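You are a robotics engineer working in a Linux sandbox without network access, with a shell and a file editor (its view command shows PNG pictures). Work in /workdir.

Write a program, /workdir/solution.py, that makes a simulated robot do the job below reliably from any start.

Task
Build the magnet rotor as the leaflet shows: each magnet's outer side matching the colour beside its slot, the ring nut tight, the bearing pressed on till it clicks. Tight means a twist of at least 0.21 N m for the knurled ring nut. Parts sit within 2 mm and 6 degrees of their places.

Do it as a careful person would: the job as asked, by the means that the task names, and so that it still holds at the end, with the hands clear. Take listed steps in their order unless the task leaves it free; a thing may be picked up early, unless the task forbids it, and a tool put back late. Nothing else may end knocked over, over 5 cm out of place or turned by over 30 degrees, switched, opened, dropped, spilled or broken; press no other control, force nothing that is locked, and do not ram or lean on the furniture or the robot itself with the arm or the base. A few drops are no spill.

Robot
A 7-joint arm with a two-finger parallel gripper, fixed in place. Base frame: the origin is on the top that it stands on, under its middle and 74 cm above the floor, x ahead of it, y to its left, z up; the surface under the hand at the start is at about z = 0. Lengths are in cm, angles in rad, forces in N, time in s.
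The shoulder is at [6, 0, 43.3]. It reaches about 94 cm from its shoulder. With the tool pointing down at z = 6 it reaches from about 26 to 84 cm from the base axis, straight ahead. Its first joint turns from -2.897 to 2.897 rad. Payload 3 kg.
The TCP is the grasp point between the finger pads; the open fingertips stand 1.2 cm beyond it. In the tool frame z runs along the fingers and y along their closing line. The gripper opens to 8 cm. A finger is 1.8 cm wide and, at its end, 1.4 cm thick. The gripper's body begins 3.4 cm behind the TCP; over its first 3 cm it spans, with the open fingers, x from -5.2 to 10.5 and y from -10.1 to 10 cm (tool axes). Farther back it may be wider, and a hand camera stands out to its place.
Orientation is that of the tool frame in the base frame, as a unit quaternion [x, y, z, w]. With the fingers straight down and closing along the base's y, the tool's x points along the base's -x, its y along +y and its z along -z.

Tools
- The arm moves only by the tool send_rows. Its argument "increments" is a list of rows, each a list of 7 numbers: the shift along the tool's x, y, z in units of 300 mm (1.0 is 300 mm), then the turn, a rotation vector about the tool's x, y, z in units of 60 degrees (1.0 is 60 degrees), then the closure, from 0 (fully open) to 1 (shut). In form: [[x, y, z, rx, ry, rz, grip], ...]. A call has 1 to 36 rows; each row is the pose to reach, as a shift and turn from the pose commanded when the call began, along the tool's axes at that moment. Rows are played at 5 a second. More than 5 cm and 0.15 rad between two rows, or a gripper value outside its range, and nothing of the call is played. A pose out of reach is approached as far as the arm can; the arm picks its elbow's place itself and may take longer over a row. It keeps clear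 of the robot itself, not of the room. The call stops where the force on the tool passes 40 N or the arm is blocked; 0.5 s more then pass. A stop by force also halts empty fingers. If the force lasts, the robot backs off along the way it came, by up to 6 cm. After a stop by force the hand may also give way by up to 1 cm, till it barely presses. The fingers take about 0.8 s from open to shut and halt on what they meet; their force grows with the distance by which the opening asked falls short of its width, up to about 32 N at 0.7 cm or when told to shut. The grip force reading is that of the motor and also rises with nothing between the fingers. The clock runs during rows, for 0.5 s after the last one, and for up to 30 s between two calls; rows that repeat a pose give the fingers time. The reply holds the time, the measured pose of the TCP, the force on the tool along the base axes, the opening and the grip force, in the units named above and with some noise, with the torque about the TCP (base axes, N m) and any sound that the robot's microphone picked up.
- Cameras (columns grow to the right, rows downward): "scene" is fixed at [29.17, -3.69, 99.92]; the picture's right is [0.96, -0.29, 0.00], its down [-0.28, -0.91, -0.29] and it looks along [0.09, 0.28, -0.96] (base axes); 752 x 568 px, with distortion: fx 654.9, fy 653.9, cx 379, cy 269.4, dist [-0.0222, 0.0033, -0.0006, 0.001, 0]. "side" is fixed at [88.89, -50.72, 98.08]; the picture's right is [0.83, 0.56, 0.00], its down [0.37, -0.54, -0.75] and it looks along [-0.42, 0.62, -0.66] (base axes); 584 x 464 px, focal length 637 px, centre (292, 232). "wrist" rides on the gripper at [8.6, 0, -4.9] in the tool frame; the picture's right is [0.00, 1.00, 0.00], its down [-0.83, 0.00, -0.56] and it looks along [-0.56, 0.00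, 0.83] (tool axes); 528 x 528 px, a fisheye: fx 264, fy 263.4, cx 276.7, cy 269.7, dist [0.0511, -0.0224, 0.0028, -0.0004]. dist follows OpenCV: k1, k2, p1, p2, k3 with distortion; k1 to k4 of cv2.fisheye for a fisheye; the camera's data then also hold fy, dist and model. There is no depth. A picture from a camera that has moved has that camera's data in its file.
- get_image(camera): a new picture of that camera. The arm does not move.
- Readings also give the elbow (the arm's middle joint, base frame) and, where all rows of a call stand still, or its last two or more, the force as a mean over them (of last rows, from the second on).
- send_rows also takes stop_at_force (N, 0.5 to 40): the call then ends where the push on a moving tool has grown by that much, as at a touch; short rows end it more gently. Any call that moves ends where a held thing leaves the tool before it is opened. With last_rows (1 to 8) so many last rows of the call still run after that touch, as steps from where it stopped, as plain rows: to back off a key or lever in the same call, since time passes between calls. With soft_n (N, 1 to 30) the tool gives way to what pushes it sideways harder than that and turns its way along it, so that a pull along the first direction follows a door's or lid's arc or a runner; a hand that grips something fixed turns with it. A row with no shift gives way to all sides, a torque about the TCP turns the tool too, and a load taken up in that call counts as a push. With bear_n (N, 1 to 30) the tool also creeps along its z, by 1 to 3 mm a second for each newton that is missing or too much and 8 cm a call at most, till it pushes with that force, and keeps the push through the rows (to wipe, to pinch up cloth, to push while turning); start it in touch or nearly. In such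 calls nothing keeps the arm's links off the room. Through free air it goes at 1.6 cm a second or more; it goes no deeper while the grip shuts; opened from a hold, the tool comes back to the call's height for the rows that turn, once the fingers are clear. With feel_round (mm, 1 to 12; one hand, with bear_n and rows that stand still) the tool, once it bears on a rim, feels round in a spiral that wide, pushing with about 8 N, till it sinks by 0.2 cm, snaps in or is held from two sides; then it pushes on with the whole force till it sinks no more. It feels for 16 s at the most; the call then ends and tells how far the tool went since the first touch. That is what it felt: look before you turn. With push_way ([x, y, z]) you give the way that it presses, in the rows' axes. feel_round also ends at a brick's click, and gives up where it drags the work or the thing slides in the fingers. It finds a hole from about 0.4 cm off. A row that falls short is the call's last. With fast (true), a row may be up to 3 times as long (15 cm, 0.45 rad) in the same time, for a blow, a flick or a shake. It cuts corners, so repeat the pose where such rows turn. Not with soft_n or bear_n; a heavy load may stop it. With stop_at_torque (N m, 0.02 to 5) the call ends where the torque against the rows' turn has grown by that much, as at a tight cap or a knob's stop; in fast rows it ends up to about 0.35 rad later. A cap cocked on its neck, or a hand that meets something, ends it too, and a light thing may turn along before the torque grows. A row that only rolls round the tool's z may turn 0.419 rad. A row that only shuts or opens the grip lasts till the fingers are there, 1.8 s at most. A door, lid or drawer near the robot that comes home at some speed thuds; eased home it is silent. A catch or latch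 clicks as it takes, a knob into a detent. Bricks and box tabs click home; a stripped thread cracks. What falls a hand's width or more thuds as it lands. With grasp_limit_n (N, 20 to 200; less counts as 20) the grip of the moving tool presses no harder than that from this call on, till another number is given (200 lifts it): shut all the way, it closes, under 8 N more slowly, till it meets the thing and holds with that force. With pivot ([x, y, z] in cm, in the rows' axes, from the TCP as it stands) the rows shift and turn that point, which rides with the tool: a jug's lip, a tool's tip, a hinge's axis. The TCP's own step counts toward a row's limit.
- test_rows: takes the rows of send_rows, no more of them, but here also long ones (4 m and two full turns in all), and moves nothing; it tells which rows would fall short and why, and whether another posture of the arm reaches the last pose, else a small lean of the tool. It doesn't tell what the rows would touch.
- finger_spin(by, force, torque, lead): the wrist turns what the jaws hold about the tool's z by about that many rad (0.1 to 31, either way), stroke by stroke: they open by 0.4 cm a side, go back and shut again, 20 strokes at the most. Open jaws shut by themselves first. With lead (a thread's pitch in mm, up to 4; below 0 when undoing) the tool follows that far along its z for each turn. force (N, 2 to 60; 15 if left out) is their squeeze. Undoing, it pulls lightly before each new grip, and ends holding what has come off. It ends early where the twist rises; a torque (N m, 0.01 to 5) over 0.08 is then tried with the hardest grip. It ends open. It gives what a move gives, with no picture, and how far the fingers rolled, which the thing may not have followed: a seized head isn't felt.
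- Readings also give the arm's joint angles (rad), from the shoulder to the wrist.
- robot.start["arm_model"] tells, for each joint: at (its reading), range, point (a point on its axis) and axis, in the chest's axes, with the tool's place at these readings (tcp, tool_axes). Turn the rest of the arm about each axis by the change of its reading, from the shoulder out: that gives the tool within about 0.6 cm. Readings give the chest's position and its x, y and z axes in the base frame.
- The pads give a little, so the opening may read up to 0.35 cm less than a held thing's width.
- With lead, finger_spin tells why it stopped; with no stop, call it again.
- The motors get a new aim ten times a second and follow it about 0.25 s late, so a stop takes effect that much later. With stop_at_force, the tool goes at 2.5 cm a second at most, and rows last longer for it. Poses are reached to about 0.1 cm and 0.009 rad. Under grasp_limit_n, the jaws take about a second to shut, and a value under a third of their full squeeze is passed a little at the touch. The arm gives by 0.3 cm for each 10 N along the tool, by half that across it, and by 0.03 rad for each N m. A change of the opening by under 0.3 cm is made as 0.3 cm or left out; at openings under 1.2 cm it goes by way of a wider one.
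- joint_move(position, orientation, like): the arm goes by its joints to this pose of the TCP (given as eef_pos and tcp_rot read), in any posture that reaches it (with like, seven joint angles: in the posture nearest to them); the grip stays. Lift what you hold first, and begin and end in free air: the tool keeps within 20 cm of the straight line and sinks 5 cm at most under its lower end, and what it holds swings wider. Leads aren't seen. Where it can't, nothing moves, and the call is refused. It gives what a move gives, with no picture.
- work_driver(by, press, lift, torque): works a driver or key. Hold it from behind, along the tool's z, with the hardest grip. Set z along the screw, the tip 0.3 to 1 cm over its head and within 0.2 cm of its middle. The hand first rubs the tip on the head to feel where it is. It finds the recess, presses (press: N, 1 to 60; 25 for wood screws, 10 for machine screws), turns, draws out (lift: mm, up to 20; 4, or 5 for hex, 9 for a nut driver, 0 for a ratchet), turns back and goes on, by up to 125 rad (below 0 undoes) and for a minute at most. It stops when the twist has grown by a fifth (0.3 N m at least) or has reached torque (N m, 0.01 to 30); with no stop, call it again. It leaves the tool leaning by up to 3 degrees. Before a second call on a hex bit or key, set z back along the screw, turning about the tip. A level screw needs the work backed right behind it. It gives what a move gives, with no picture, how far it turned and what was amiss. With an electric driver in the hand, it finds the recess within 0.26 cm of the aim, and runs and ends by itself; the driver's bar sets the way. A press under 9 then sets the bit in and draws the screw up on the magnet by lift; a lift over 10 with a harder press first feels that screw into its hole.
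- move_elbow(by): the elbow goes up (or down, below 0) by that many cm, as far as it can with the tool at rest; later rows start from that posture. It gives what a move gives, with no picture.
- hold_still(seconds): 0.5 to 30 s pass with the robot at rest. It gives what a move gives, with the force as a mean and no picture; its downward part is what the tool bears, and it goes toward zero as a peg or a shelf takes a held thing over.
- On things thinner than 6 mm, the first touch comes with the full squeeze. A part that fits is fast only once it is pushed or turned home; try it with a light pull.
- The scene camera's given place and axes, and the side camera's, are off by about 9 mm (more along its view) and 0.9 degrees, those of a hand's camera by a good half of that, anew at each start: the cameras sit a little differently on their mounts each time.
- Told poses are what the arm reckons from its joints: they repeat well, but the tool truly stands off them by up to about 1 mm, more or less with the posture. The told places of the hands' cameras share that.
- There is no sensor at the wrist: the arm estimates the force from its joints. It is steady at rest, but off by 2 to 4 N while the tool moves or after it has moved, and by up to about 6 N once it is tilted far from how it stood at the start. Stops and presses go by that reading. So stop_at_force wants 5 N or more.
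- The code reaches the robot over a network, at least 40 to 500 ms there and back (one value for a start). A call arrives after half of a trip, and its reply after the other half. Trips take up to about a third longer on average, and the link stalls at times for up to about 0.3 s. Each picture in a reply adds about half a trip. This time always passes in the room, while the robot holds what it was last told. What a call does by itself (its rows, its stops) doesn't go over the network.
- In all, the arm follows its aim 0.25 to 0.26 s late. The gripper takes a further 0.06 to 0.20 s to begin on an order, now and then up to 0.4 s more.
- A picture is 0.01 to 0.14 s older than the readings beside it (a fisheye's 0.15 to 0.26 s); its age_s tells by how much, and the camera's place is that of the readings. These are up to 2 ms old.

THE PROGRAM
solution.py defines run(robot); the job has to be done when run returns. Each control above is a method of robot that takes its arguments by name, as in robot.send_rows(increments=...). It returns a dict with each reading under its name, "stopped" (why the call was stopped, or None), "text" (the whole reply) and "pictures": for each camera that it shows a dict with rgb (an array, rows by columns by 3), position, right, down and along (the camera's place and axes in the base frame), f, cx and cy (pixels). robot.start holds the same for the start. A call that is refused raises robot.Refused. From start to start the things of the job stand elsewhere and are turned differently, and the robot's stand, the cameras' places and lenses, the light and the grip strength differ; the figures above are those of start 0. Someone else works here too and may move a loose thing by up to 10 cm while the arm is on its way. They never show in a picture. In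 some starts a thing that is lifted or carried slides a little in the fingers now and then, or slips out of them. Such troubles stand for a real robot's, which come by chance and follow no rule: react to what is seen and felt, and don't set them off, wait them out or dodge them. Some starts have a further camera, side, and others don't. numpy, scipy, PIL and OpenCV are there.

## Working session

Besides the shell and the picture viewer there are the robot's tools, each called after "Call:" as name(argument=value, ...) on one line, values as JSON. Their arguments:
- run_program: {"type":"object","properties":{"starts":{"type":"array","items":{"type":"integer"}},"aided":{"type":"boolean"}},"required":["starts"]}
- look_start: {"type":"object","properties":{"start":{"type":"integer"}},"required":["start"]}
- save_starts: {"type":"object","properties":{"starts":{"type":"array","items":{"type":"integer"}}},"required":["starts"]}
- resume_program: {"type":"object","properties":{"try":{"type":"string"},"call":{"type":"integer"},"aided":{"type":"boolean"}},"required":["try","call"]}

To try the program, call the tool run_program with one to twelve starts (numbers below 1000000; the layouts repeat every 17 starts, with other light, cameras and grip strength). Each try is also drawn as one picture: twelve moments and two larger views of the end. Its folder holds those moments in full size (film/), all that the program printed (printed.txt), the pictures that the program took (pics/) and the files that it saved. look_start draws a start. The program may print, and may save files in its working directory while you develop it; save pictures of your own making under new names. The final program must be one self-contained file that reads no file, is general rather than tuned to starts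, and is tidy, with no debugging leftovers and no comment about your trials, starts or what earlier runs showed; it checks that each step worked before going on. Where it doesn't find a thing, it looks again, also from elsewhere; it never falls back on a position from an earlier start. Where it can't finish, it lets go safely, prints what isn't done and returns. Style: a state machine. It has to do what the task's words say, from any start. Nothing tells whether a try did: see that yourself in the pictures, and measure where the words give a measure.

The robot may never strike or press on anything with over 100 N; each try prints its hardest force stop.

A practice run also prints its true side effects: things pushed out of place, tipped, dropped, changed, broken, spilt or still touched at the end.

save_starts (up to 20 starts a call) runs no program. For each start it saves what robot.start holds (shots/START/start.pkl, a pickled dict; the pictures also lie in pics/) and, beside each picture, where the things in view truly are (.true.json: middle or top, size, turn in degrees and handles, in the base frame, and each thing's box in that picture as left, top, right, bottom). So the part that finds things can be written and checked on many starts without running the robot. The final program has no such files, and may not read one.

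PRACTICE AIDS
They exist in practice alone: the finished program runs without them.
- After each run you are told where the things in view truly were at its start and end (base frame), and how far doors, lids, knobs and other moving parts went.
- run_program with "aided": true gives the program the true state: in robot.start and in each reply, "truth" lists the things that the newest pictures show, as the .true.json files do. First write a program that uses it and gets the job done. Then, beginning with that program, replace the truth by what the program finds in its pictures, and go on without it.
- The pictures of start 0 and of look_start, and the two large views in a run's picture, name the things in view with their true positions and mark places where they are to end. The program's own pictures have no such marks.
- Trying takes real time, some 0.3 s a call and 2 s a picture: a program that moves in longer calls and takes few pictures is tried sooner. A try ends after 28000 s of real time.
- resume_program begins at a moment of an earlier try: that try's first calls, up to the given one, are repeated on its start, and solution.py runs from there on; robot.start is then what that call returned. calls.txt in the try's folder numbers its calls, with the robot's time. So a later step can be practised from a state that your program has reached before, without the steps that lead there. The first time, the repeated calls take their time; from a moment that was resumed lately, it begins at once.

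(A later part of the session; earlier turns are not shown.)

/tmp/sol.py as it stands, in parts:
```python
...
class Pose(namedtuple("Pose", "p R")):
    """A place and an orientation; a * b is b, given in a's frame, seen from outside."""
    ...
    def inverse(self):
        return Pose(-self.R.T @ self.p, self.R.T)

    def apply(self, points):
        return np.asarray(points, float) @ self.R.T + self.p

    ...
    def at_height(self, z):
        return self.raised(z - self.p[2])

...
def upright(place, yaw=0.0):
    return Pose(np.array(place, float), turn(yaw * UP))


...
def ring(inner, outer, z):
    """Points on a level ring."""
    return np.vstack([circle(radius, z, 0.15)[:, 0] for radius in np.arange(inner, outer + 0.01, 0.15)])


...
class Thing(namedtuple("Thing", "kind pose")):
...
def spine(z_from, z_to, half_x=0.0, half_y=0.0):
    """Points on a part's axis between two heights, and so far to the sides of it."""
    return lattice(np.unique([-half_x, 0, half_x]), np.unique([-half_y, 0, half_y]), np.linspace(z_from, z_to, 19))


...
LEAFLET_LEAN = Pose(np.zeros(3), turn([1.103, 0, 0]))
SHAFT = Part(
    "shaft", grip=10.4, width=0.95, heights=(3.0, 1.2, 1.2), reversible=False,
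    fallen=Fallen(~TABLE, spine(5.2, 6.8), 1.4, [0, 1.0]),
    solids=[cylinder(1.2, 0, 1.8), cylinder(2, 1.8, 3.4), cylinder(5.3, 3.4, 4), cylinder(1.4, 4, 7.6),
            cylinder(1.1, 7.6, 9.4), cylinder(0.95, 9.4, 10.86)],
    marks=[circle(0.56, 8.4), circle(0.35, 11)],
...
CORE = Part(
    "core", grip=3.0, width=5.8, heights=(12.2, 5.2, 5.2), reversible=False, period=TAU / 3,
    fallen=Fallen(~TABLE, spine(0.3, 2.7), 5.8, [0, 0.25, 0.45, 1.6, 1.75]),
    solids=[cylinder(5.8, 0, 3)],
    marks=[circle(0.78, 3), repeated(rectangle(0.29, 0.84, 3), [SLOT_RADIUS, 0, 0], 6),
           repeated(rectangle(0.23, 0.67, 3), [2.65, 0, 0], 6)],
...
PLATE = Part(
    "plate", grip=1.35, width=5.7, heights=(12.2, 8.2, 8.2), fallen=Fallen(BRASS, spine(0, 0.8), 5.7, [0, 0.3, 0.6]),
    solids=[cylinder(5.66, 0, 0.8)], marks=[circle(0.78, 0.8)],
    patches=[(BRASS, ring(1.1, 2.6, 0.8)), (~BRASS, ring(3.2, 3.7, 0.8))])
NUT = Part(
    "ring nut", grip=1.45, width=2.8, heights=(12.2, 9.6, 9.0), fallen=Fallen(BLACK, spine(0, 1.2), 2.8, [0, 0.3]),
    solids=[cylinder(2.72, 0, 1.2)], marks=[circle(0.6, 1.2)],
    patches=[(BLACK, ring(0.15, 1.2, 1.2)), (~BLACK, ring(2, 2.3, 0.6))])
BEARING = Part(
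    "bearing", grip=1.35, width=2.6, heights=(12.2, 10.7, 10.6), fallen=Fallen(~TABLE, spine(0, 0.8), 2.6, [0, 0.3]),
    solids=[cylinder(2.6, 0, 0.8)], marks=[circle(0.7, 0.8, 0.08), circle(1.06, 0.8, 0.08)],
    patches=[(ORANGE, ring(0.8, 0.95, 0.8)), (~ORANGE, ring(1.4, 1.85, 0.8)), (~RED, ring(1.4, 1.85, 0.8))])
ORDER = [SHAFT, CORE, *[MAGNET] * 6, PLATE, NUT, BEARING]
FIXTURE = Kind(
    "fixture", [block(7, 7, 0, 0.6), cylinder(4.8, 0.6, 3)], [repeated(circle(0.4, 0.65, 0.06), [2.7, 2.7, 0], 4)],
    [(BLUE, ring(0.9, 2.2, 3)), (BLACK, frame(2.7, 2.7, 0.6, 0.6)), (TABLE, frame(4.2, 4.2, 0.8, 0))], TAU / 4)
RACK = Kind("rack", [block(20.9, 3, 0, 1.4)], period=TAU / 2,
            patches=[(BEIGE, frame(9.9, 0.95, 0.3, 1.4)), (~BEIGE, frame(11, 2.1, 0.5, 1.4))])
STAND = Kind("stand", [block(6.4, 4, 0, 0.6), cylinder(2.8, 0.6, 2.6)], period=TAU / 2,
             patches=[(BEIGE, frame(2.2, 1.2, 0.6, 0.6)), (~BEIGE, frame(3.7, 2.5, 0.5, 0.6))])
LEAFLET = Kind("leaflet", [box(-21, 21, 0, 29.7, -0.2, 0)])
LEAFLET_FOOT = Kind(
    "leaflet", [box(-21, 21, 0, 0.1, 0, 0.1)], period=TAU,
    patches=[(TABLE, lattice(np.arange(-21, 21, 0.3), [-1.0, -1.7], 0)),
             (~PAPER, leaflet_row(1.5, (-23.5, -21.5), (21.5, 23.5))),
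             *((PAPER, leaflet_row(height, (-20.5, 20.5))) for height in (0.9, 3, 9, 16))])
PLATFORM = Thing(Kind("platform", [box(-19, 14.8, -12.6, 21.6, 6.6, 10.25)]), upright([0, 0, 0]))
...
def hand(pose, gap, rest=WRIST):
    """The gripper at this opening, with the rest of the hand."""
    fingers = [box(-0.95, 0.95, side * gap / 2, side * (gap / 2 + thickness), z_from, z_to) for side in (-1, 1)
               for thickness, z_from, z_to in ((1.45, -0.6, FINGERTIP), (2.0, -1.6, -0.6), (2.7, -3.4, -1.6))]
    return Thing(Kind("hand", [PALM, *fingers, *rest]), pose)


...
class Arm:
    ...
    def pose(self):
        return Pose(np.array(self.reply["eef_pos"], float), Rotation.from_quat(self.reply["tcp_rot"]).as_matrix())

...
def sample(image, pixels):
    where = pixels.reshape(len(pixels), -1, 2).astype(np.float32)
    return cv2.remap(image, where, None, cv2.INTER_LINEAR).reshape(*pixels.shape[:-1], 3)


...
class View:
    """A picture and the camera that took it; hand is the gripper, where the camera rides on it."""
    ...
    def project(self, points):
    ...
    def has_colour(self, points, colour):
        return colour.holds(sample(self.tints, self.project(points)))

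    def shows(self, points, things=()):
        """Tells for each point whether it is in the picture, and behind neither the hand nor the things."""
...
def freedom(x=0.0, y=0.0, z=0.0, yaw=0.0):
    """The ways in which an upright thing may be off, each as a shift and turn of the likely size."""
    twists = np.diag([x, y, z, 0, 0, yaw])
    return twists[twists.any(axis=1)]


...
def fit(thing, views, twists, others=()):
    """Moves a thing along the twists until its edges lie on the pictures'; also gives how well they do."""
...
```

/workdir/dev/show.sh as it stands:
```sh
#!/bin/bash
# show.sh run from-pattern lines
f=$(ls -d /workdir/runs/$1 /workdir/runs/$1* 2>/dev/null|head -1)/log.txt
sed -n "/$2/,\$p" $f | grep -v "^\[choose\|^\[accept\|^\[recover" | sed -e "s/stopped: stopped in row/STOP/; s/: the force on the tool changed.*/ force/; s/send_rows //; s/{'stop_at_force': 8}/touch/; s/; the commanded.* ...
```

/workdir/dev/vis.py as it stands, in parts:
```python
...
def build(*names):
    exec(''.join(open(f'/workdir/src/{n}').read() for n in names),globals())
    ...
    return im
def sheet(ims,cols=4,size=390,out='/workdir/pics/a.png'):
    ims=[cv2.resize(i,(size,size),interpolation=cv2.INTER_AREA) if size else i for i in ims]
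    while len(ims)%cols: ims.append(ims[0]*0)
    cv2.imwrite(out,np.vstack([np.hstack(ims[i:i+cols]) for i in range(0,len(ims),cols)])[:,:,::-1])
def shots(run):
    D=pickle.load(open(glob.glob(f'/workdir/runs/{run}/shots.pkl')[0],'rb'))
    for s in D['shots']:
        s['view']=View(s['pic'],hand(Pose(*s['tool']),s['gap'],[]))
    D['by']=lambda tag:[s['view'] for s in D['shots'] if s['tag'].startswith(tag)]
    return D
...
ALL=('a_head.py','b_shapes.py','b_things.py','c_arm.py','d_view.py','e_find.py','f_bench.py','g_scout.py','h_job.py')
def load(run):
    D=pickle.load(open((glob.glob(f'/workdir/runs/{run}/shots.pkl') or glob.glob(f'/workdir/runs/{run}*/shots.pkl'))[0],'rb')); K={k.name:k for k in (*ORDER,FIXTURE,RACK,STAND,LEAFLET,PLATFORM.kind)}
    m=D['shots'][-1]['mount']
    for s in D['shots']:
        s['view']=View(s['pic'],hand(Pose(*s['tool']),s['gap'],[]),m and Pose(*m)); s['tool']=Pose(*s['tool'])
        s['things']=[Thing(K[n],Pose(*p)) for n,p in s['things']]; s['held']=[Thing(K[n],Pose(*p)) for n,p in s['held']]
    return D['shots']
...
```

```bash
cd /workdir; cat > dev/surv.py <<'E'
exec(open('/workdir/dev/vis.py').read()); build(*ALL); np.set_printoptions(precision=2,suppress=True,linewidth=220)
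import os
def survey(run):
    f=f'/tmp/surv_{run}.pkl'
    if not os.path.exists(f):
        D=pickle.load(open(f'/workdir/runs/{run}/shots.pkl','rb')); n=next((i for i,s in enumerate(D['shots']) if not s['tag'].startswith('survey')),len(D['shots']))
        T={}
        for s in D['shots'][:n+1]:
            for t in s['truth'] or []: T.setdefault(t['name'],t)
        pickle.dump(dict(shots=D['shots'][:n],after=D['shots'][n],truth=T),open(f,'wb'))
    D=pickle.load(open(f,'rb')); m=Pose(*D['after']['mount']); K={k.name:k for k in (*ORDER,FIXTURE,RACK,STAND,LEAFLET,PLATFORM.kind)}
    V=[View(s['pic'],hand(Pose(*s['tool']),s['gap'],[]),m) for s in D['shots']]
    things=[Thing(K[n],Pose(*p)) for n,p in D['after']['things']]
    T={}
    for t in D['truth'].values():
        n=t['name'].split()[-1]; p=upright([*t['centre'][:2],t['foot_top_z'][0]],np.radians(t['yaw']))
        if n=='leaflet': T[n]=Thing(LEAFLET_FOOT,(p*upright([0,-9.65,0])).at_height(0))
        for k in (SHAFT,CORE,PLATE,NUT,BEARING):
            if k.name.endswith(n): T[n]=Thing(k,p)
    return V,things,T
RUNS=[os.path.basename(r) for r in sorted(glob.glob('/workdir/runs/01[578]_*'))]
def share(views,colour,points,hiding):
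    a=b=0
    for v in views:
        w=v.shows(points,hiding)*v.camera.p[2]/np.linalg.norm(points-v.camera.p,axis=1)**3
        a=a+w*v.has_colour(points,colour); b=b+w
    return float((a/(b+1e-12))[b>0].mean()) if (b>0).any() else np.nan
E
cat > /tmp/a.py <<'E'
exec(open('/workdir/dev/surv.py').read())
for r in RUNS:
    V,things,T=survey(r); s=T['shaft']
    def tn(P):
        return np.vstack([sample(v.tints,v.project(P))[v.shows(P,[s,PLATFORM])] for v in V[-4:]])
    c=tn(s.pose.apply(ring(1.2,2.3,4.01))); 
    pin=np.vstack([sample(v.tints,v.project(P))[v.shows(P)] for v in V[-4:] for P in [s.pose.apply(spine(5,7.4))]])
    L=T.get('leaflet'); high=[v for v in V if v.camera.p[2]>30]
    print(r[4:].ljust(8),'collar',np.median(c,0),'pin',np.median(pin,0),'| leaf',L and np.array([share(high,col,L.pose.apply(P),[PLATFORM]) for col,P in LEAFLET_FOOT.patches]),L and round(fit(Thing(LEAFLET,L.pose*LEAFLET_LEAN),high,freedom(.3,.3,yaw=.02),[PLATFORM])[1],2))
E
time python /tmp/a.py
```

```text
Traceback (most recent call last):
  File "/tmp/a.py", line 3, in <module>
    V,things,T=survey(r); s=T['shaft']
               ~~~~~~^^^
  File "<string>", line 10, in survey
IndexError: list index out of range

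real	0m0.493s
user	0m0.614s
sys	0m0.043s
```

```bash
cd /workdir; ls -la runs/01[578]*/shots.pkl | awk '{print $5,$9}' | tr '\n' ' '; python - <<'E'
import pickle
D=pickle.load(open('/workdir/runs/015_start0/shots.pkl','rb')); print(len(D['shots']),[s['tag'] for s in D['shots'][:20]])
E
```

```text
10481302 runs/015_start0/shots.pkl 106984447 runs/015_start11/shots.pkl 80141370 runs/015_start12/shots.pkl 91051429 runs/015_start13/shots.pkl 83498810 runs/015_start2/shots.pkl 78462900 runs/015_start3/shots.pkl 45732988 runs/015_start4/shots.pkl 70908806 runs/015_start5/shots.pkl 85175983 runs/015_start6/shots.pkl 60745438 runs/015_start7/shots.pkl 84338046 runs/015_start8/shots.pkl 57481603 runs/015_start9/shots.pkl 83483550 runs/017_start17/shots.pkl 130481086 runs/017_start31/shots.pkl 188385063 runs/017_start32/shots.pkl 169910593 runs/018_start18/shots.pkl 338550449 runs/018_start20/shots.pkl 606161689 runs/018_start21/shots.pkl 123760989 runs/018_start22/shots.pkl 148947695 runs/018_start24/shots.pkl 234522099 runs/018_start26/shots.pkl 112026945 runs/018_start27/shots.pkl 117899351 runs/018_start28/shots.pkl 56641442 runs/018_start29/shots.pkl 129617801 runs/018_start33/shots.pkl 190898346 runs/018_start34/shots.pkl 116206845 runs/018_start8/shots.pkl 9 ['survey shaft 0', 'survey shaft 0', 'survey shaft 0', 'survey shaft 0', 'survey shaft 0', 'survey shaft 0', 'survey shaft 0', 'survey shaft 0', 'survey shaft 0']
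```

```bash
cd /workdir; sed -i "s#^RUNS=.*#RUNS=[os.path.basename(r) for r in sorted(glob.glob('/workdir/runs/01[578]_*')) if not r.endswith('015_start0')]#" dev/surv.py; time python /tmp/a.py
```

```text
start11  collar [ 0.36  0.1  -0.01] pin [ 0.07  0.03 -0.03] | leaf [1.   1.   1.   0.71 0.97 0.95] 0.76
start12  collar [ 0.22  0.09 -0.01] pin [-0.41  0.02  0.  ] | leaf [1.   1.   1.   0.72 0.98 0.94] 0.71
start13  collar [ 0.34  0.11 -0.01] pin [-0.14  0.07 -0.02] | leaf [1.   1.   1.   0.72 0.97 0.94] 0.68
start2   collar [-0.07  0.13 -0.01] pin [-0.03  0.07 -0.02] | leaf [1.   1.   1.   0.73 0.99 0.94] 0.65
start3   collar [ 0.24  0.12 -0.03] pin [ 0.19  0.11 -0.02] | leaf [1.   1.   1.   0.72 0.97 0.94] 0.75
start4   collar [ 0.22  0.1  -0.01] pin [-0.5   0.01  0.  ] | leaf [0.96 1.   0.99 0.72 0.97 0.94] 0.71
start5   collar [ 0.17  0.11 -0.01] pin [ 0.04  0.06 -0.02] | leaf [1.   1.   1.   0.73 0.97 0.95] 0.72
start6   collar [ 0.31  0.12 -0.02] pin [ 0.14  0.06 -0.03] | leaf [0.99 1.   1.   0.72 0.97 0.94] 0.74
start7   collar [ 0.35  0.11 -0.02] pin [ 0.07  0.05 -0.02] | leaf [0.99 1.   1.   0.71 0.97 0.94] 0.72
start8   collar [ 0.24  0.12 -0.02] pin [-0.11  0.04 -0.02] | leaf [1.   1.   1.   0.72 0.97 0.95] 0.69
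start9   collar [ 0.1   0.12 -0.01] pin [-0.17  0.08 -0.02] | leaf [1.   1.   1.   0.71 0.96 0.94] 0.73
start17  collar [ 0.31  0.12 -0.02] pin [-0.18  0.09 -0.01] | leaf [1.   1.   1.   0.72 0.97 0.94] 0.79
start31  collar [ 0.25  0.1  -0.01] pin [-0.    0.06 -0.02] | leaf [1.   1.   1.   0.71 0.97 0.94] 0.64
start32  collar [ 0.18  0.13 -0.01] pin [-0.02  0.1  -0.02] | leaf [1.   1.   1.   0.72 0.97 0.95] 0.74
start18  collar [ 0.31  0.1  -0.02] pin [ 0.01  0.08 -0.02] | leaf [1.   1.   1.   0.71 0.99 0.95] 0.78
start20  collar [ 0.29  0.1  -0.02] pin [-0.09  0.05 -0.02] | leaf [1.   1.   1.   0.71 0.97 0.94] 0.75
start21  collar [-0.08 -0.01 -0.01] pin [-0.45 -0.01 -0.01] | leaf [0.88 0.99 0.95 0.63 0.95 0.8 ] 0.69
start22  collar [ 0.25  0.12 -0.01] pin [ 0.01  0.07 -0.02] | leaf [1.   1.   1.   0.71 0.97 0.94] 0.73
start24  collar [ 0.4   0.12 -0.02] pin [ 0.02  0.03 -0.01] | leaf [1.   1.   0.99 0.71 0.98 0.94] 0.69
start26  collar [ 0.25  0.11 -0.01] pin [-0.2   0.07 -0.01] | leaf [1.   1.   1.   0.71 0.92 0.94] 0.71
start27  collar [ 0.21  0.09 -0.01] pin [-0.3   0.06 -0.  ] | leaf [1.   1.   1.   0.73 0.97 0.94] 0.75
start28  collar [ 0.36  0.08 -0.01] pin [ 0.13  0.04 -0.03] | leaf [1.   1.   1.   0.71 0.97 0.94] 0.81
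start29  collar [ 0.39  0.09 -0.02] pin [-0.39  0.05  0.  ] | leaf [1.   1.   1.   0.71 0.96 0.95] 0.67
start33  collar [ 0.27  0.13 -0.01] pin [-0.1   0.05 -0.02] | leaf [1.   1.   1.   0.71 0.97 0.94] 0.75
start34  collar [ 0.17  0.11 -0.02] pin [-0.2   0.1  -0.01] | leaf [1.   1.   1.   0.72 0.97 0.94] 0.76
start8   collar [ 0.24  0.12 -0.02] pin [-0.1   0.04 -0.02] | leaf [1.   1.   1.   0.72 0.97 0.95] 0.69
real	0m33.703s
user	0m30.308s
sys	0m3.162s
```

Call:
save_starts(starts=[1000,1001,1002,1003,1004,1005,1006,1007,1008,1009,1010,1011,1012,1013,1014,1015,1016,1017,1018,1019])

```text
shots/1000: start.pkl, pics/000_scene.true.json, pics/000_wrist.true.json, pics/000_side.true.json
shots/1001: start.pkl, pics/000_scene.true.json, pics/000_wrist.true.json, pics/000_side.true.json
shots/1002: start.pkl, pics/000_scene.true.json, pics/000_wrist.true.json, pics/000_side.true.json
shots/1003: start.pkl, pics/000_scene.true.json, pics/000_wrist.true.json, pics/000_side.true.json
shots/1004: start.pkl, pics/000_scene.true.json, pics/000_wrist.true.json, pics/000_side.true.json
shots/1005: start.pkl, pics/000_scene.true.json, pics/000_wrist.true.json, pics/000_side.true.json
shots/1006: start.pkl, pics/000_scene.true.json, pics/000_wrist.true.json, pics/000_side.true.json
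shots/1007: start.pkl, pics/000_scene.true.json, pics/000_wrist.true.json, pics/000_side.true.json
shots/1008: start.pkl, pics/000_scene.true.json, pics/000_wrist.true.json, pics/000_side.true.json
shots/1009: start.pkl, pics/000_scene.true.json, pics/000_wrist.true.json, pics/000_side.true.json
shots/1010: start.pkl, pics/000_scene.true.json, pics/000_wrist.true.json, pics/000_side.true.json
shots/1011: start.pkl, pics/000_scene.true.json, pics/000_wrist.true.json, pics/000_side.true.json
shots/1012: start.pkl, pics/000_scene.true.json, pics/000_wrist.true.json, pics/000_side.true.json
shots/1013: start.pkl, pics/000_scene.true.json, pics/000_wrist.true.json, pics/000_side.true.json
shots/1014: start.pkl, pics/000_scene.true.json, pics/000_wrist.true.json, pics/000_side.true.json
shots/1015: start.pkl, pics/000_scene.true.json, pics/000_wrist.true.json, pics/000_side.true.json
shots/1016: start.pkl, pics/000_scene.true.json, pics/000_wrist.true.json, pics/000_side.true.json
shots/1017: start.pkl, pics/000_scene.true.json, pics/000_wrist.true.json, pics/000_side.true.json
shots/1018: start.pkl, pics/000_scene.true.json, pics/000_wrist.true.json, pics/000_side.true.json
shots/1019: start.pkl, pics/000_scene.true.json, pics/000_wrist.true.json, pics/000_side.true.json
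```

Call:
save_starts(starts=[1020,1021,1022,1023,1024,1025,1026,1027,1028,1029,1030,1031,1032,1033,1034,1035,1036,1037,1038,1039])

```text
shots/1020: start.pkl, pics/000_scene.true.json, pics/000_wrist.true.json, pics/000_side.true.json
shots/1021: start.pkl, pics/000_scene.true.json, pics/000_wrist.true.json, pics/000_side.true.json
shots/1022: start.pkl, pics/000_scene.true.json, pics/000_wrist.true.json, pics/000_side.true.json
shots/1023: start.pkl, pics/000_scene.true.json, pics/000_wrist.true.json, pics/000_side.true.json
shots/1024: start.pkl, pics/000_scene.true.json, pics/000_wrist.true.json, pics/000_side.true.json
shots/1025: start.pkl, pics/000_scene.true.json, pics/000_wrist.true.json, pics/000_side.true.json
shots/1026: start.pkl, pics/000_scene.true.json, pics/000_wrist.true.json, pics/000_side.true.json
shots/1027: start.pkl, pics/000_scene.true.json, pics/000_wrist.true.json, pics/000_side.true.json
shots/1028: start.pkl, pics/000_scene.true.json, pics/000_wrist.true.json, pics/000_side.true.json
shots/1029: start.pkl, pics/000_scene.true.json, pics/000_wrist.true.json, pics/000_side.true.json
shots/1030: start.pkl, pics/000_scene.true.json, pics/000_wrist.true.json, pics/000_side.true.json
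shots/1031: start.pkl, pics/000_scene.true.json, pics/000_wrist.true.json, pics/000_side.true.json
shots/1032: start.pkl, pics/000_scene.true.json, pics/000_wrist.true.json, pics/000_side.true.json
shots/1033: start.pkl, pics/000_scene.true.json, pics/000_wrist.true.json, pics/000_side.true.json
shots/1034: start.pkl, pics/000_scene.true.json, pics/000_wrist.true.json, pics/000_side.true.json
shots/1035: start.pkl, pics/000_scene.true.json, pics/000_wrist.true.json, pics/000_side.true.json
shots/1036: start.pkl, pics/000_scene.true.json, pics/000_wrist.true.json, pics/000_side.true.json
shots/1037: start.pkl, pics/000_scene.true.json, pics/000_wrist.true.json, pics/000_side.true.json
shots/1038: start.pkl, pics/000_scene.true.json, pics/000_wrist.true.json, pics/000_side.true.json
shots/1039: start.pkl, pics/000_scene.true.json, pics/000_wrist.true.json, pics/000_side.true.json
```

Call:
save_starts(starts=[1040,1041,1042,1043,1044,1045,1046,1047,1048,1049,1050,1051,1052,1053,1054,1055,1056,1057,1058,1059])

```text
shots/1040: start.pkl, pics/000_scene.true.json, pics/000_wrist.true.json, pics/000_side.true.json
shots/1041: start.pkl, pics/000_scene.true.json, pics/000_wrist.true.json, pics/000_side.true.json
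shots/1042: start.pkl, pics/000_scene.true.json, pics/000_wrist.true.json, pics/000_side.true.json
shots/1043: start.pkl, pics/000_scene.true.json, pics/000_wrist.true.json, pics/000_side.true.json
shots/1044: start.pkl, pics/000_scene.true.json, pics/000_wrist.true.json, pics/000_side.true.json
shots/1045: start.pkl, pics/000_scene.true.json, pics/000_wrist.true.json, pics/000_side.true.json
shots/1046: start.pkl, pics/000_scene.true.json, pics/000_wrist.true.json, pics/000_side.true.json
shots/1047: start.pkl, pics/000_scene.true.json, pics/000_wrist.true.json, pics/000_side.true.json
shots/1048: start.pkl, pics/000_scene.true.json, pics/000_wrist.true.json, pics/000_side.true.json
shots/1049: start.pkl, pics/000_scene.true.json, pics/000_wrist.true.json, pics/000_side.true.json
shots/1050: start.pkl, pics/000_scene.true.json, pics/000_wrist.true.json, pics/000_side.true.json
shots/1051: start.pkl, pics/000_scene.true.json, pics/000_wrist.true.json, pics/000_side.true.json
shots/1052: start.pkl, pics/000_scene.true.json, pics/000_wrist.true.json, pics/000_side.true.json
shots/1053: start.pkl, pics/000_scene.true.json, pics/000_wrist.true.json, pics/000_side.true.json
shots/1054: start.pkl, pics/000_scene.true.json, pics/000_wrist.true.json, pics/000_side.true.json
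shots/1055: start.pkl, pics/000_scene.true.json, pics/000_wrist.true.json, pics/000_side.true.json
shots/1056: start.pkl, pics/000_scene.true.json, pics/000_wrist.true.json, pics/000_side.true.json
shots/1057: start.pkl, pics/000_scene.true.json, pics/000_wrist.true.json, pics/000_side.true.json
shots/1058: start.pkl, pics/000_scene.true.json, pics/000_wrist.true.json, pics/000_side.true.json
shots/1059: start.pkl, pics/000_scene.true.json, pics/000_wrist.true.json, pics/000_side.true.json
```

```bash
cd /workdir; cat > /tmp/a.py <<'E'
import cv2,numpy as np
ims=[]
for s in range(1000,1060):
    im=cv2.imread(f'/workdir/shots/{s}/pics/000_scene.png'); h,w=im.shape[:2]
    im=cv2.resize(im,(200,150),interpolation=cv2.INTER_AREA); cv2.putText(im,str(s),(3,14),0,.5,(0,0,255),1); ims.append(im)
while len(ims)%9: ims.append(ims[0]*0)
cv2.imwrite('/workdir/pics/a.png',np.vstack([np.hstack(ims[i:i+9]) for i in range(0,len(ims),9)]))
E
python /tmp/a.py
```

```text
(no output)
```

View /workdir/pics/a.png

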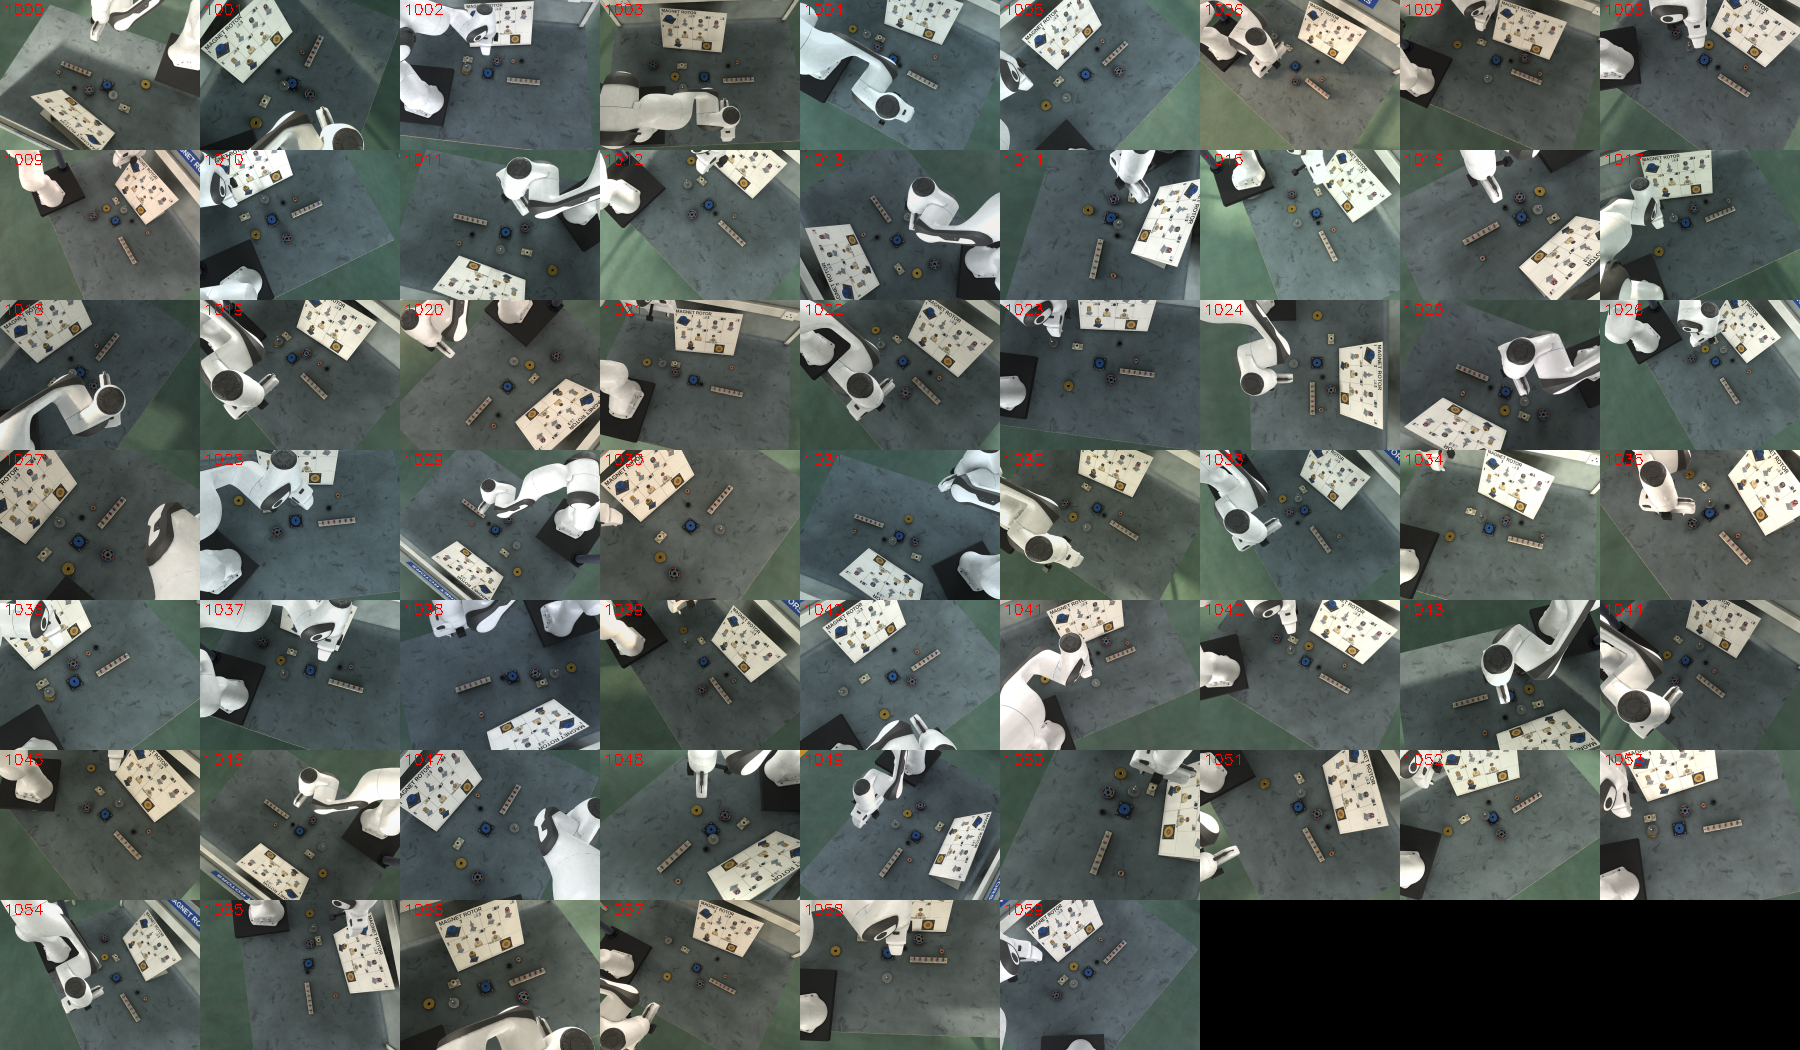

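```bash
cd /workdir; cat > /tmp/a.py <<'E'
import cv2,numpy as np
ims=[]
for s in (1000,1006,1043,1058,1046,21):
    im=cv2.imread(f'/workdir/shots/{s}/pics/000_scene.png' if s>100 else '/workdir/runs/018_start21/pics/000_scene.png'); h,w=im.shape[:2]
    im=cv2.resize(im,(560,420),interpolation=cv2.INTER_AREA); cv2.putText(im,str(s),(3,14),0,.5,(0,0,255),1); ims.append(im)
cv2.imwrite('/workdir/pics/a.png',np.vstack([np.hstack(ims[i:i+3]) for i in range(0,len(ims),3)]))
E
python /tmp/a.py
```

```text
(no output)
```

View /workdir/pics/a.png

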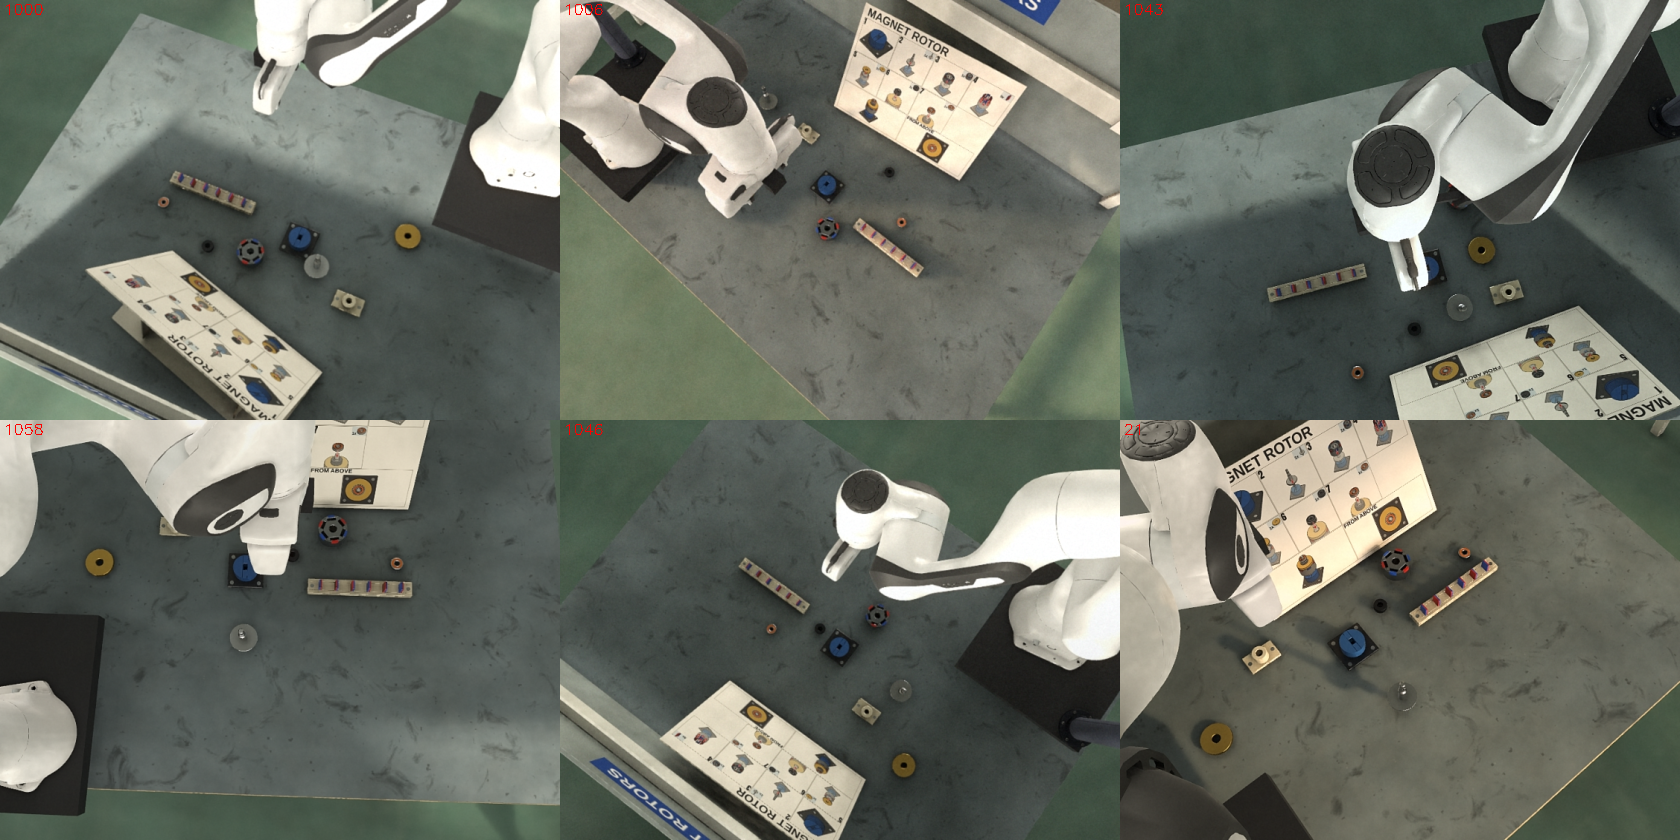

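```bash
cd /workdir; cat > /tmp/a.py <<'E'
exec(open('/workdir/dev/surv.py').read())
for r,p in (('018_start21',[23.31,59.87,15.56]),('018_start33',[3.09,56.3,28.43]),('018_start26',[4.23,66.01,23.46])):
    V,things,T=survey(r); L=T['leaflet'].pose; F=[t for t in things if t.kind is FIXTURE][0]
    print(r,'hit in leaflet frame',L.inverse().apply(p),'fixture',L.inverse().apply(F.pose.p),'robot',L.inverse().apply([0,0,0]),'yaw',np.degrees(L.yaw))
for r in RUNS:
    V,things,T=survey(r); L=T['leaflet'].pose; F=[t for t in things if t.kind is FIXTURE][0]
    print(r,'fixture',L.inverse().apply(F.pose.p)[:2],'robot',L.inverse().apply([0,0,0])[:2],'parts y',np.array([L.inverse().apply(T[k].pose.p)[1] for k in T if k!='leaflet']),'x',np.array([L.inverse().apply(T[k].pose.p)[0] for k in T if k!='leaflet']))
E
python /tmp/a.py; grep -n "^11[5-9]\|^12[0-2]" runs/018_start33/calls.txt | cut -c1-200; grep "^35[0-8]" runs/018_start26/calls.txt | cut -c1-200
```

```text
018_start21 hit in leaflet frame [-28.65  12.12  15.56] fixture [-12.41 -14.05   0.  ] robot [-53.   -47.33   0.  ] yaw 1.0
018_start33 hit in leaflet frame [-35.7   15.78  28.43] fixture [ -8.65 -20.61   0.  ] robot [-46.6  -39.54   0.  ] yaw 8.0
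018_start26 hit in leaflet frame [-31.98   9.62  23.46] fixture [  3.25 -23.07   0.  ] robot [-37.36 -56.31   0.  ] yaw 1.0
015_start11 fixture [  8.2  -17.43] robot [-41.86 -22.8 ] parts y [-12.42 -30.89 -20.49 -10.34  -3.56] x [10.03  9.22 -1.97 15.57 35.49]
015_start12 fixture [  2.23 -17.43] robot [-42.   -45.64] parts y [-32.55 -29.74 -24.36 -20.14 -14.21] x [  2.05  -9.98 -18.82   8.64  18.16]
015_start13 fixture [  2.58 -18.72] robot [-43.23 -44.5 ] parts y [-16.   -23.44 -27.83 -28.88 -15.47] x [ -6.41 -15.8   -4.23   5.35  32.3 ]
015_start2 fixture [-10.88 -15.64] robot [-52.56 -47.48] parts y [-17.38 -10.93 -29.53  -9.31  -8.04] x [-28.75 -41.03   4.26   6.42  12.79]
015_start3 fixture [ -7.94 -21.81] robot [-59.88 -41.43] parts y [-10.77 -36.26 -31.84  -8.76 -19.09] x [-36.22 -26.    -0.82   3.91  14.15]
015_start4 fixture [-12.52 -14.06] robot [-53.   -47.33] parts y [-28.54 -12.92  -5.64 -10.6  -12.07] x [-12.17 -42.2    5.03  -3.05  18.22]
015_start5 fixture [-10.78 -19.47] robot [-48.27 -56.24] parts y [-19.08  -9.55 -17.22 -17.89  -7.41] x [-22.59 -15.1  -35.55  -1.55  11.54]
015_start6 fixture [  6.33 -17.84] robot [-36.49 -48.29] parts y [ -8.28 -17.71 -30.5   -7.15  -2.83] x [ 2.95 -6.21 -5.72 12.99 26.81]
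015_start7 fixture [ -5.23 -20.79] robot [-37.19 -47.7 ] parts y [ -7.77 -24.44 -36.07 -14.23 -15.88] x [ -3.12 -18.52  -2.7    6.05  13.85]
015_start8 fixture [ -0.51 -22.52] robot [-37.33 -51.29] parts y [-11.65 -10.66 -29.41 -14.54  -6.68] x [ -1.16 -34.27 -10.59  18.29  23.66]
015_start9 fixture [  3.25 -22.95] robot [-37.36 -56.31] parts y [-22.78  -8.18 -35.06 -24.13 -16.81] x [-15.47 -26.82   0.02  10.01  20.14]
017_start17 fixture [ 10.47 -19.55] robot [-25.09 -53.96] parts y [-29.09 -20.96 -14.73  -9.78  -6.5 ] x [ -2.63  -9.43 -25.45  26.26  32.36]
017_start31 fixture [  0.52 -19.57] robot [-28.52 -63.23] parts y [-16.37 -35.56 -10.21  -5.64  -7.13] x [ -6.58 -17.62   6.94  15.62  30.72]
017_start32 fixture [ -3.44 -21.01] robot [-56.89 -34.29] parts y [-19.2  -20.44 -32.49 -10.33 -13.18] x [ -7.42 -31.69  -1.81  -2.99  14.53]
018_start18 fixture [ -5.21 -21.86] robot [-42.53 -41.99] parts y [-13.01 -11.95 -17.83 -23.86  -9.45] x [-27.42 -39.37 -17.87   0.3   20.01]
018_start20 fixture [ -8.07 -21.82] robot [-59.88 -41.43] parts y [-10.77 -36.26 -31.84  -8.76 -19.09] x [-36.22 -26.    -0.82   3.91  14.15]
018_start21 fixture [-12.41 -14.05] robot [-53.   -47.33] parts y [-28.54 -12.92  -5.64 -10.6  -12.07] x [-12.17 -42.2    5.03  -3.05  18.22]
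018_start22 fixture [-10.7  -19.49] robot [-48.27 -56.24] parts y [-19.08  -9.55 -17.22 -17.89  -7.41] x [-22.59 -15.1  -35.55  -1.55  11.54]
018_start24 fixture [ -5.27 -20.84] robot [-37.19 -47.7 ] parts y [ -7.77 -24.44 -36.07 -14.23 -15.88] x [ -3.12 -18.52  -2.7    6.05  13.85]
018_start26 fixture [  3.25 -23.07] robot [-37.36 -56.31] parts y [-22.78  -8.18 -35.06 -24.13 -16.81] x [-15.47 -26.82   0.02  10.01  20.14]
018_start27 fixture [ -3.01 -21.52] robot [-39.22 -59.6 ] parts y [-34.48 -22.41 -34.16 -11.45  -4.67] x [  6.34 -26.35 -26.47   4.92  10.53]
018_start28 fixture [  8.23 -17.38] robot [-41.86 -22.8 ] parts y [-12.42 -30.89 -20.49 -10.34  -3.56] x [10.03  9.22 -1.97 15.57 35.49]
018_start29 fixture [  2.41 -17.46] robot [-42.   -45.64] parts y [-32.55 -29.74 -24.36 -20.14 -14.21] x [  2.05  -9.98 -18.82   8.64  18.16]
018_start33 fixture [ -8.65 -20.61] robot [-46.6  -39.54] parts y [-17.38 -17.51 -12.39 -12.38 -12.28] x [-21.77 -23.    -2.69  13.77   8.03]
018_start34 fixture [ 10.46 -19.68] robot [-25.09 -53.96] parts y [-29.09 -20.96 -14.73  -9.78  -6.5 ] x [ -2.63  -9.43 -25.45  26.26  32.36]
018_start8 fixture [ -0.51 -22.52] robot [-37.33 -51.29] parts y [-11.65 -10.66 -29.41 -14.54  -6.68] x [ -1.16 -34.27 -10.59  18.29  23.66]
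115:115 271.2 s joint_move
116:116 272.6 s send_rows
117:117 276.7 s joint_move
118:118 281.0 s send_rows
119:119 281.4 s get_image
120:120 284.0 s joint_move
121:121 288.1 s joint_move
122:122 292.3 s joint_move
350 779.3 s joint_move
351 782.7 s joint_move
352 786.1 s joint_move
353 788.1 s joint_move
354 789.3 s send_rows
355 789.8 s get_image
356 790.9 s send_rows
357 793.6 s joint_move
358 794.8 s send_rows
```

```bash
cd /workdir; cat > /tmp/b.py <<'E'
import cv2,numpy as np,os
ims=[]
for s in (1000,1006,1009,1046,1021,1029,1024,1039):
    f=f'/workdir/shots/{s}/pics/000_side.png'
    if not os.path.exists(f): continue
    im=cv2.resize(cv2.imread(f),(500,400),interpolation=cv2.INTER_AREA); cv2.putText(im,str(s),(3,14),0,.5,(0,0,255),1); ims.append(im)
cv2.imwrite('/workdir/pics/b.png',np.vstack([np.hstack(ims[i:i+3]) for i in range(0,6,3)]))
E
python /tmp/b.py
```

```text
(no output)
```

View /workdir/pics/b.png

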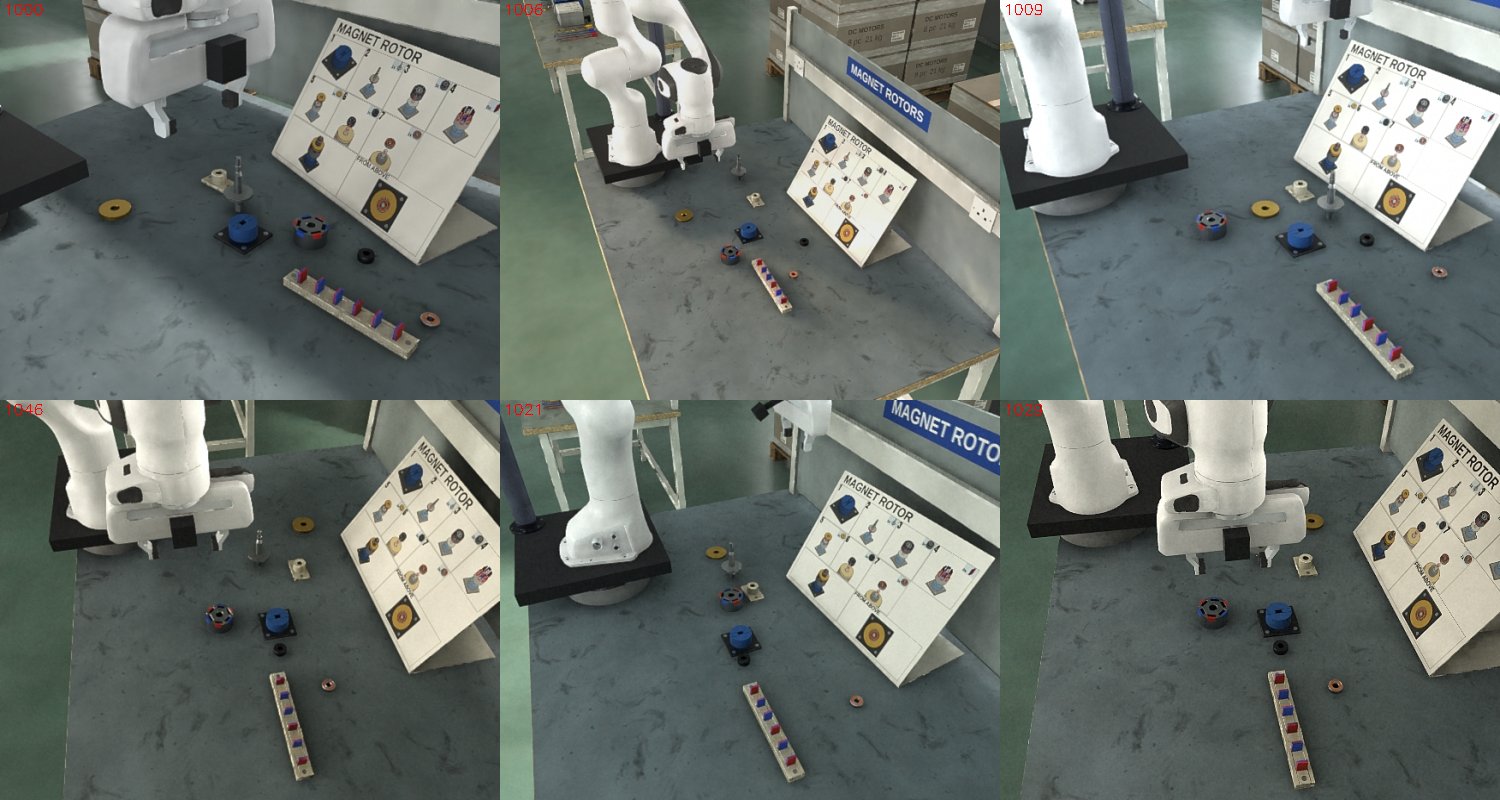

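```bash
cd /workdir; dev/show.sh 018_start22 '^.mount. ring' 24; echo; dev/show.sh 018_start27 '^.mount. ring' 16; for f in runs/01[578]*/log.txt; do awk -v f=$f '/^\[/{st=$1} /REFUSED/{c[st]++} END{for(k in c) print f,k,c[k]}' $f; done
```

```text
[mount] ring nut 9 t871 call 536 p [52.34 -4.27 15.39] yaw 180 lean -0.72 gap 2.67
 #538 t876 touch p [52.33, -4.25, 11.32] F [0.7, 0.8, -0.6] gap 2.67
[inspect] ring nut 9 t877 call 539 p [52.32 -4.25 11.32] yaw 180 lean -0.72 gap 3.66
s116s117 base shaft n2 top [52.39 -4.29 12.06] moved [ 0.05 -0.03 0. ] at [52.4 -4.29 1.2 ] err [ 0.09 -0.09 -0.07] 
 refit ring nut n2 q 0.92 like 0.92 moved [ 0.04 -0.03 -0.15] turned 0.00 at [52.38 -4.28 8.85] err [ 0.08 0.02 -0.15] dyaw 0 tilt 180/0 
 height 8.854587667792453 at [52.34 -4.25 9. ] err [0.04 0.05 0. ] dyaw 0 tilt 180/0
[tighten] ring nut 9 t881 call 544 p [58.32 -4.37 17.5 ] yaw 180 lean -0.72 gap 3.66
 #552 t894 touch p [52.39, -4.31, 11.03] F [-1.5, -0.8, -1.1] gap 4.16
 #553 t956 finger_spin {'by': 25, 'force': 15, 'torque': 0.3, 'lead': 1.0} p [52.38, -4.18, 10.88] F [-1.5, 0.3, -1.1] gap 4.19 fingers rolled: 17.977
 #556 t1021 finger_spin {'by': 25, 'force': 15, 'torque': 0.3, 'lead': 1.0} p [52.29, -4.23, 10.54] F [-0.7, 1.4, 0.1] gap 4.22 fingers rolled: 15.708
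 #558 t1083 finger_spin {'by': 25, 'force': 15, 'torque': 0.3, 'lead': 1.0} p [52.38, -4.23, 10.66] F [-1.4, 0.3, -0.1] gap 4.22 fingers rolled: 15.708
 #564 t1150 finger_spin {'by': 25, 'force': 15, 'torque': 0.26, 'lead': 1.0} p [52.37, -4.22, 10.66] F [-1.8, -0.1, -2.0] gap 4.19 fingers rolled: 15.708
 #566 t1211 finger_spin {'by': 25, 'force': 15, 'torque': 0.26, 'lead': 1.0} p [52.35, -4.2, 10.52] F [-1.3, 0.3, -0.5] gap 4.19 fingers rolled: 15.708
 #571 t1276 finger_spin {'by': 25, 'force': 15, 'torque': 0.23, 'lead': 1.0} p [52.3, -4.27, 10.6] F [-0.4, -0.4, -1.6] gap 4.19 fingers rolled: 15.708
 #573 t1338 finger_spin {'by': 25, 'force': 15, 'torque': 0.215, 'lead': 1.0} p [52.29, -4.29, 10.58] F [-0.9, -0.3, -0.1] gap 4.22 fingers rolled: 15.708
 TROUBLE the ring nut did not come tight; 
[inspect] ring nut 9 t1342 call 577 p [52.31 -4.34 16.99] yaw 31 lean 0.00 gap 4.22
s118s119 base shaft n2 top [52.34 -4.28 12.06] moved [-0.05 0.01 -0. ] at [52.4 -4.29 1.2 ] err [ 0.07 0.02 -0.07] 
 refit ring nut n2 q 0.83 like 0.94 moved [-0.07 -0.02 -0.11] turned 0.00 at [52.31 -4.3 8.89] err [ 0.01 0. -0.11] dyaw 0 tilt 180/0 
 height 8.88928447939907 at [52.38 -4.28 9. ] err [0.08 0.02 0. ] dyaw 0 tilt 180/0
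[tighten] ring nut 9 t1352 call 585 p [58.23 -2.79 17.51] yaw -165 lean -0.00 gap 3.6
 #591 t1361 touch p [52.36, -4.25, 11.1] F [-0.4, 0.4, -0.8] gap 4.22
 #592 t1425 finger_spin {'by': 25, 'force': 15, 'torque': 0.3, 'lead': 1.0} p [52.28, -4.26, 10.89] F [-1.5, 0.2, -0.7] gap 4.19 fingers rolled: 18.675
 #594 t1488 finger_spin {'by': 25, 'force': 15, 'torque': 0.3, 'lead': 1.0} p [52.3, -4.23, 10.6] F [-2.1, -0.2, -0.9] gap 4.22 fingers rolled: 15.533

[mount] ring nut 9 t1095 call 628 p [52.28 -4.24 15.2 ] yaw 166 lean 0.00 gap 2.69
 #634 t1105 touch p [52.31, -4.25, 11.1] F [-0.1, -0.7, 2.1] gap 2.69 STOP 13 force
[inspect] ring nut 9 t1107 call 635 p [52.42 -4.28 11.08] yaw 165 lean 0.04 gap 3.59
s120s121 base shaft n2 top [52.35 -4.24 12.06] moved [-0.04 -0.01 0. ] at [52.3 -4.21 1.2 ] err [ 0.02 0.08 -0.07] 
 refit ring nut n2 q 0.62 like 0.93 moved [-0.08 -0.02 0.51] turned 0.00 at [52.31 -4.25 9.51] err [ 0.01 0.05 -0.09] 
 height 9.50747827494311 at [52.39 -4.23 9. ] err [ 0.09 0.07 -0.6 ] 
[tighten] ring nut 9 t1111 call 640 p [58.26 -5.87 17.5 ] yaw 165 lean 0.03 gap 3.59
 #649 t1124 touch p [52.32, -4.25, 10.99] F [0.2, -1.4, 2.4] gap 4.19
 #650 t1188 finger_spin {'by': 25, 'force': 15, 'torque': 0.3, 'lead': 1.0} p [52.29, -4.25, 10.74] F [-0.3, 0.6, 0.8] gap 4.21 fingers rolled: 18.151
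 #652 t1250 finger_spin {'by': 25, 'force': 15, 'torque': 0.3, 'lead': 1.0} p [52.29, -4.25, 10.52] F [1.7, 0.9, 2.0] gap 4.21 fingers rolled: 15.708
 #657 t1292 finger_spin {'by': 25, 'force': 15, 'torque': 0.3, 'lead': 1.0} p [52.31, -4.24, 10.7] F [0.1, -1.5, 1.7] gap 4.2 stopped: the twist at the wrist rose to the 
[inspect] ring nut 9 t1292 call 657 p [52.31 -4.24 10.7 ] yaw 127 lean -0.01 gap 4.2
s122s123 base shaft n2 top [52.34 -4.25 12.06] moved [-0.01 -0.01 -0. ] at [52.3 -4.21 1.2 ] err [ 0.02 0.07 -0.07] 
 refit ring nut n2 q 0.64 like 0.93 moved [ 0.02 0.03 -0.12] turned 0.00 at [52.33 -4.22 8.88] err [ 0.03 0.08 -0.12] 
 height 8.883281253166919 at [52.31 -4.25 9. ] err [0.01 0.05 0. ] 
[approach] bearing 10 t1297 call 662 p [55.95 -9.02 17.48] yaw 127 lean -0.01 gap 4.2
runs/015_start11/log.txt [approach] 1
runs/015_start11/log.txt [search] 18
runs/015_start7/log.txt [search] 7
runs/017_start17/log.txt [search] 40
runs/018_start20/log.txt [search] 78
runs/018_start21/log.txt [search] 89
runs/018_start24/log.txt [approach] 1
runs/018_start24/log.txt [search] 5
runs/018_start24/log.txt [carry] 1
runs/018_start26/log.txt [search] 16
runs/018_start33/log.txt [search] 7
runs/018_start34/log.txt [search] 1
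```

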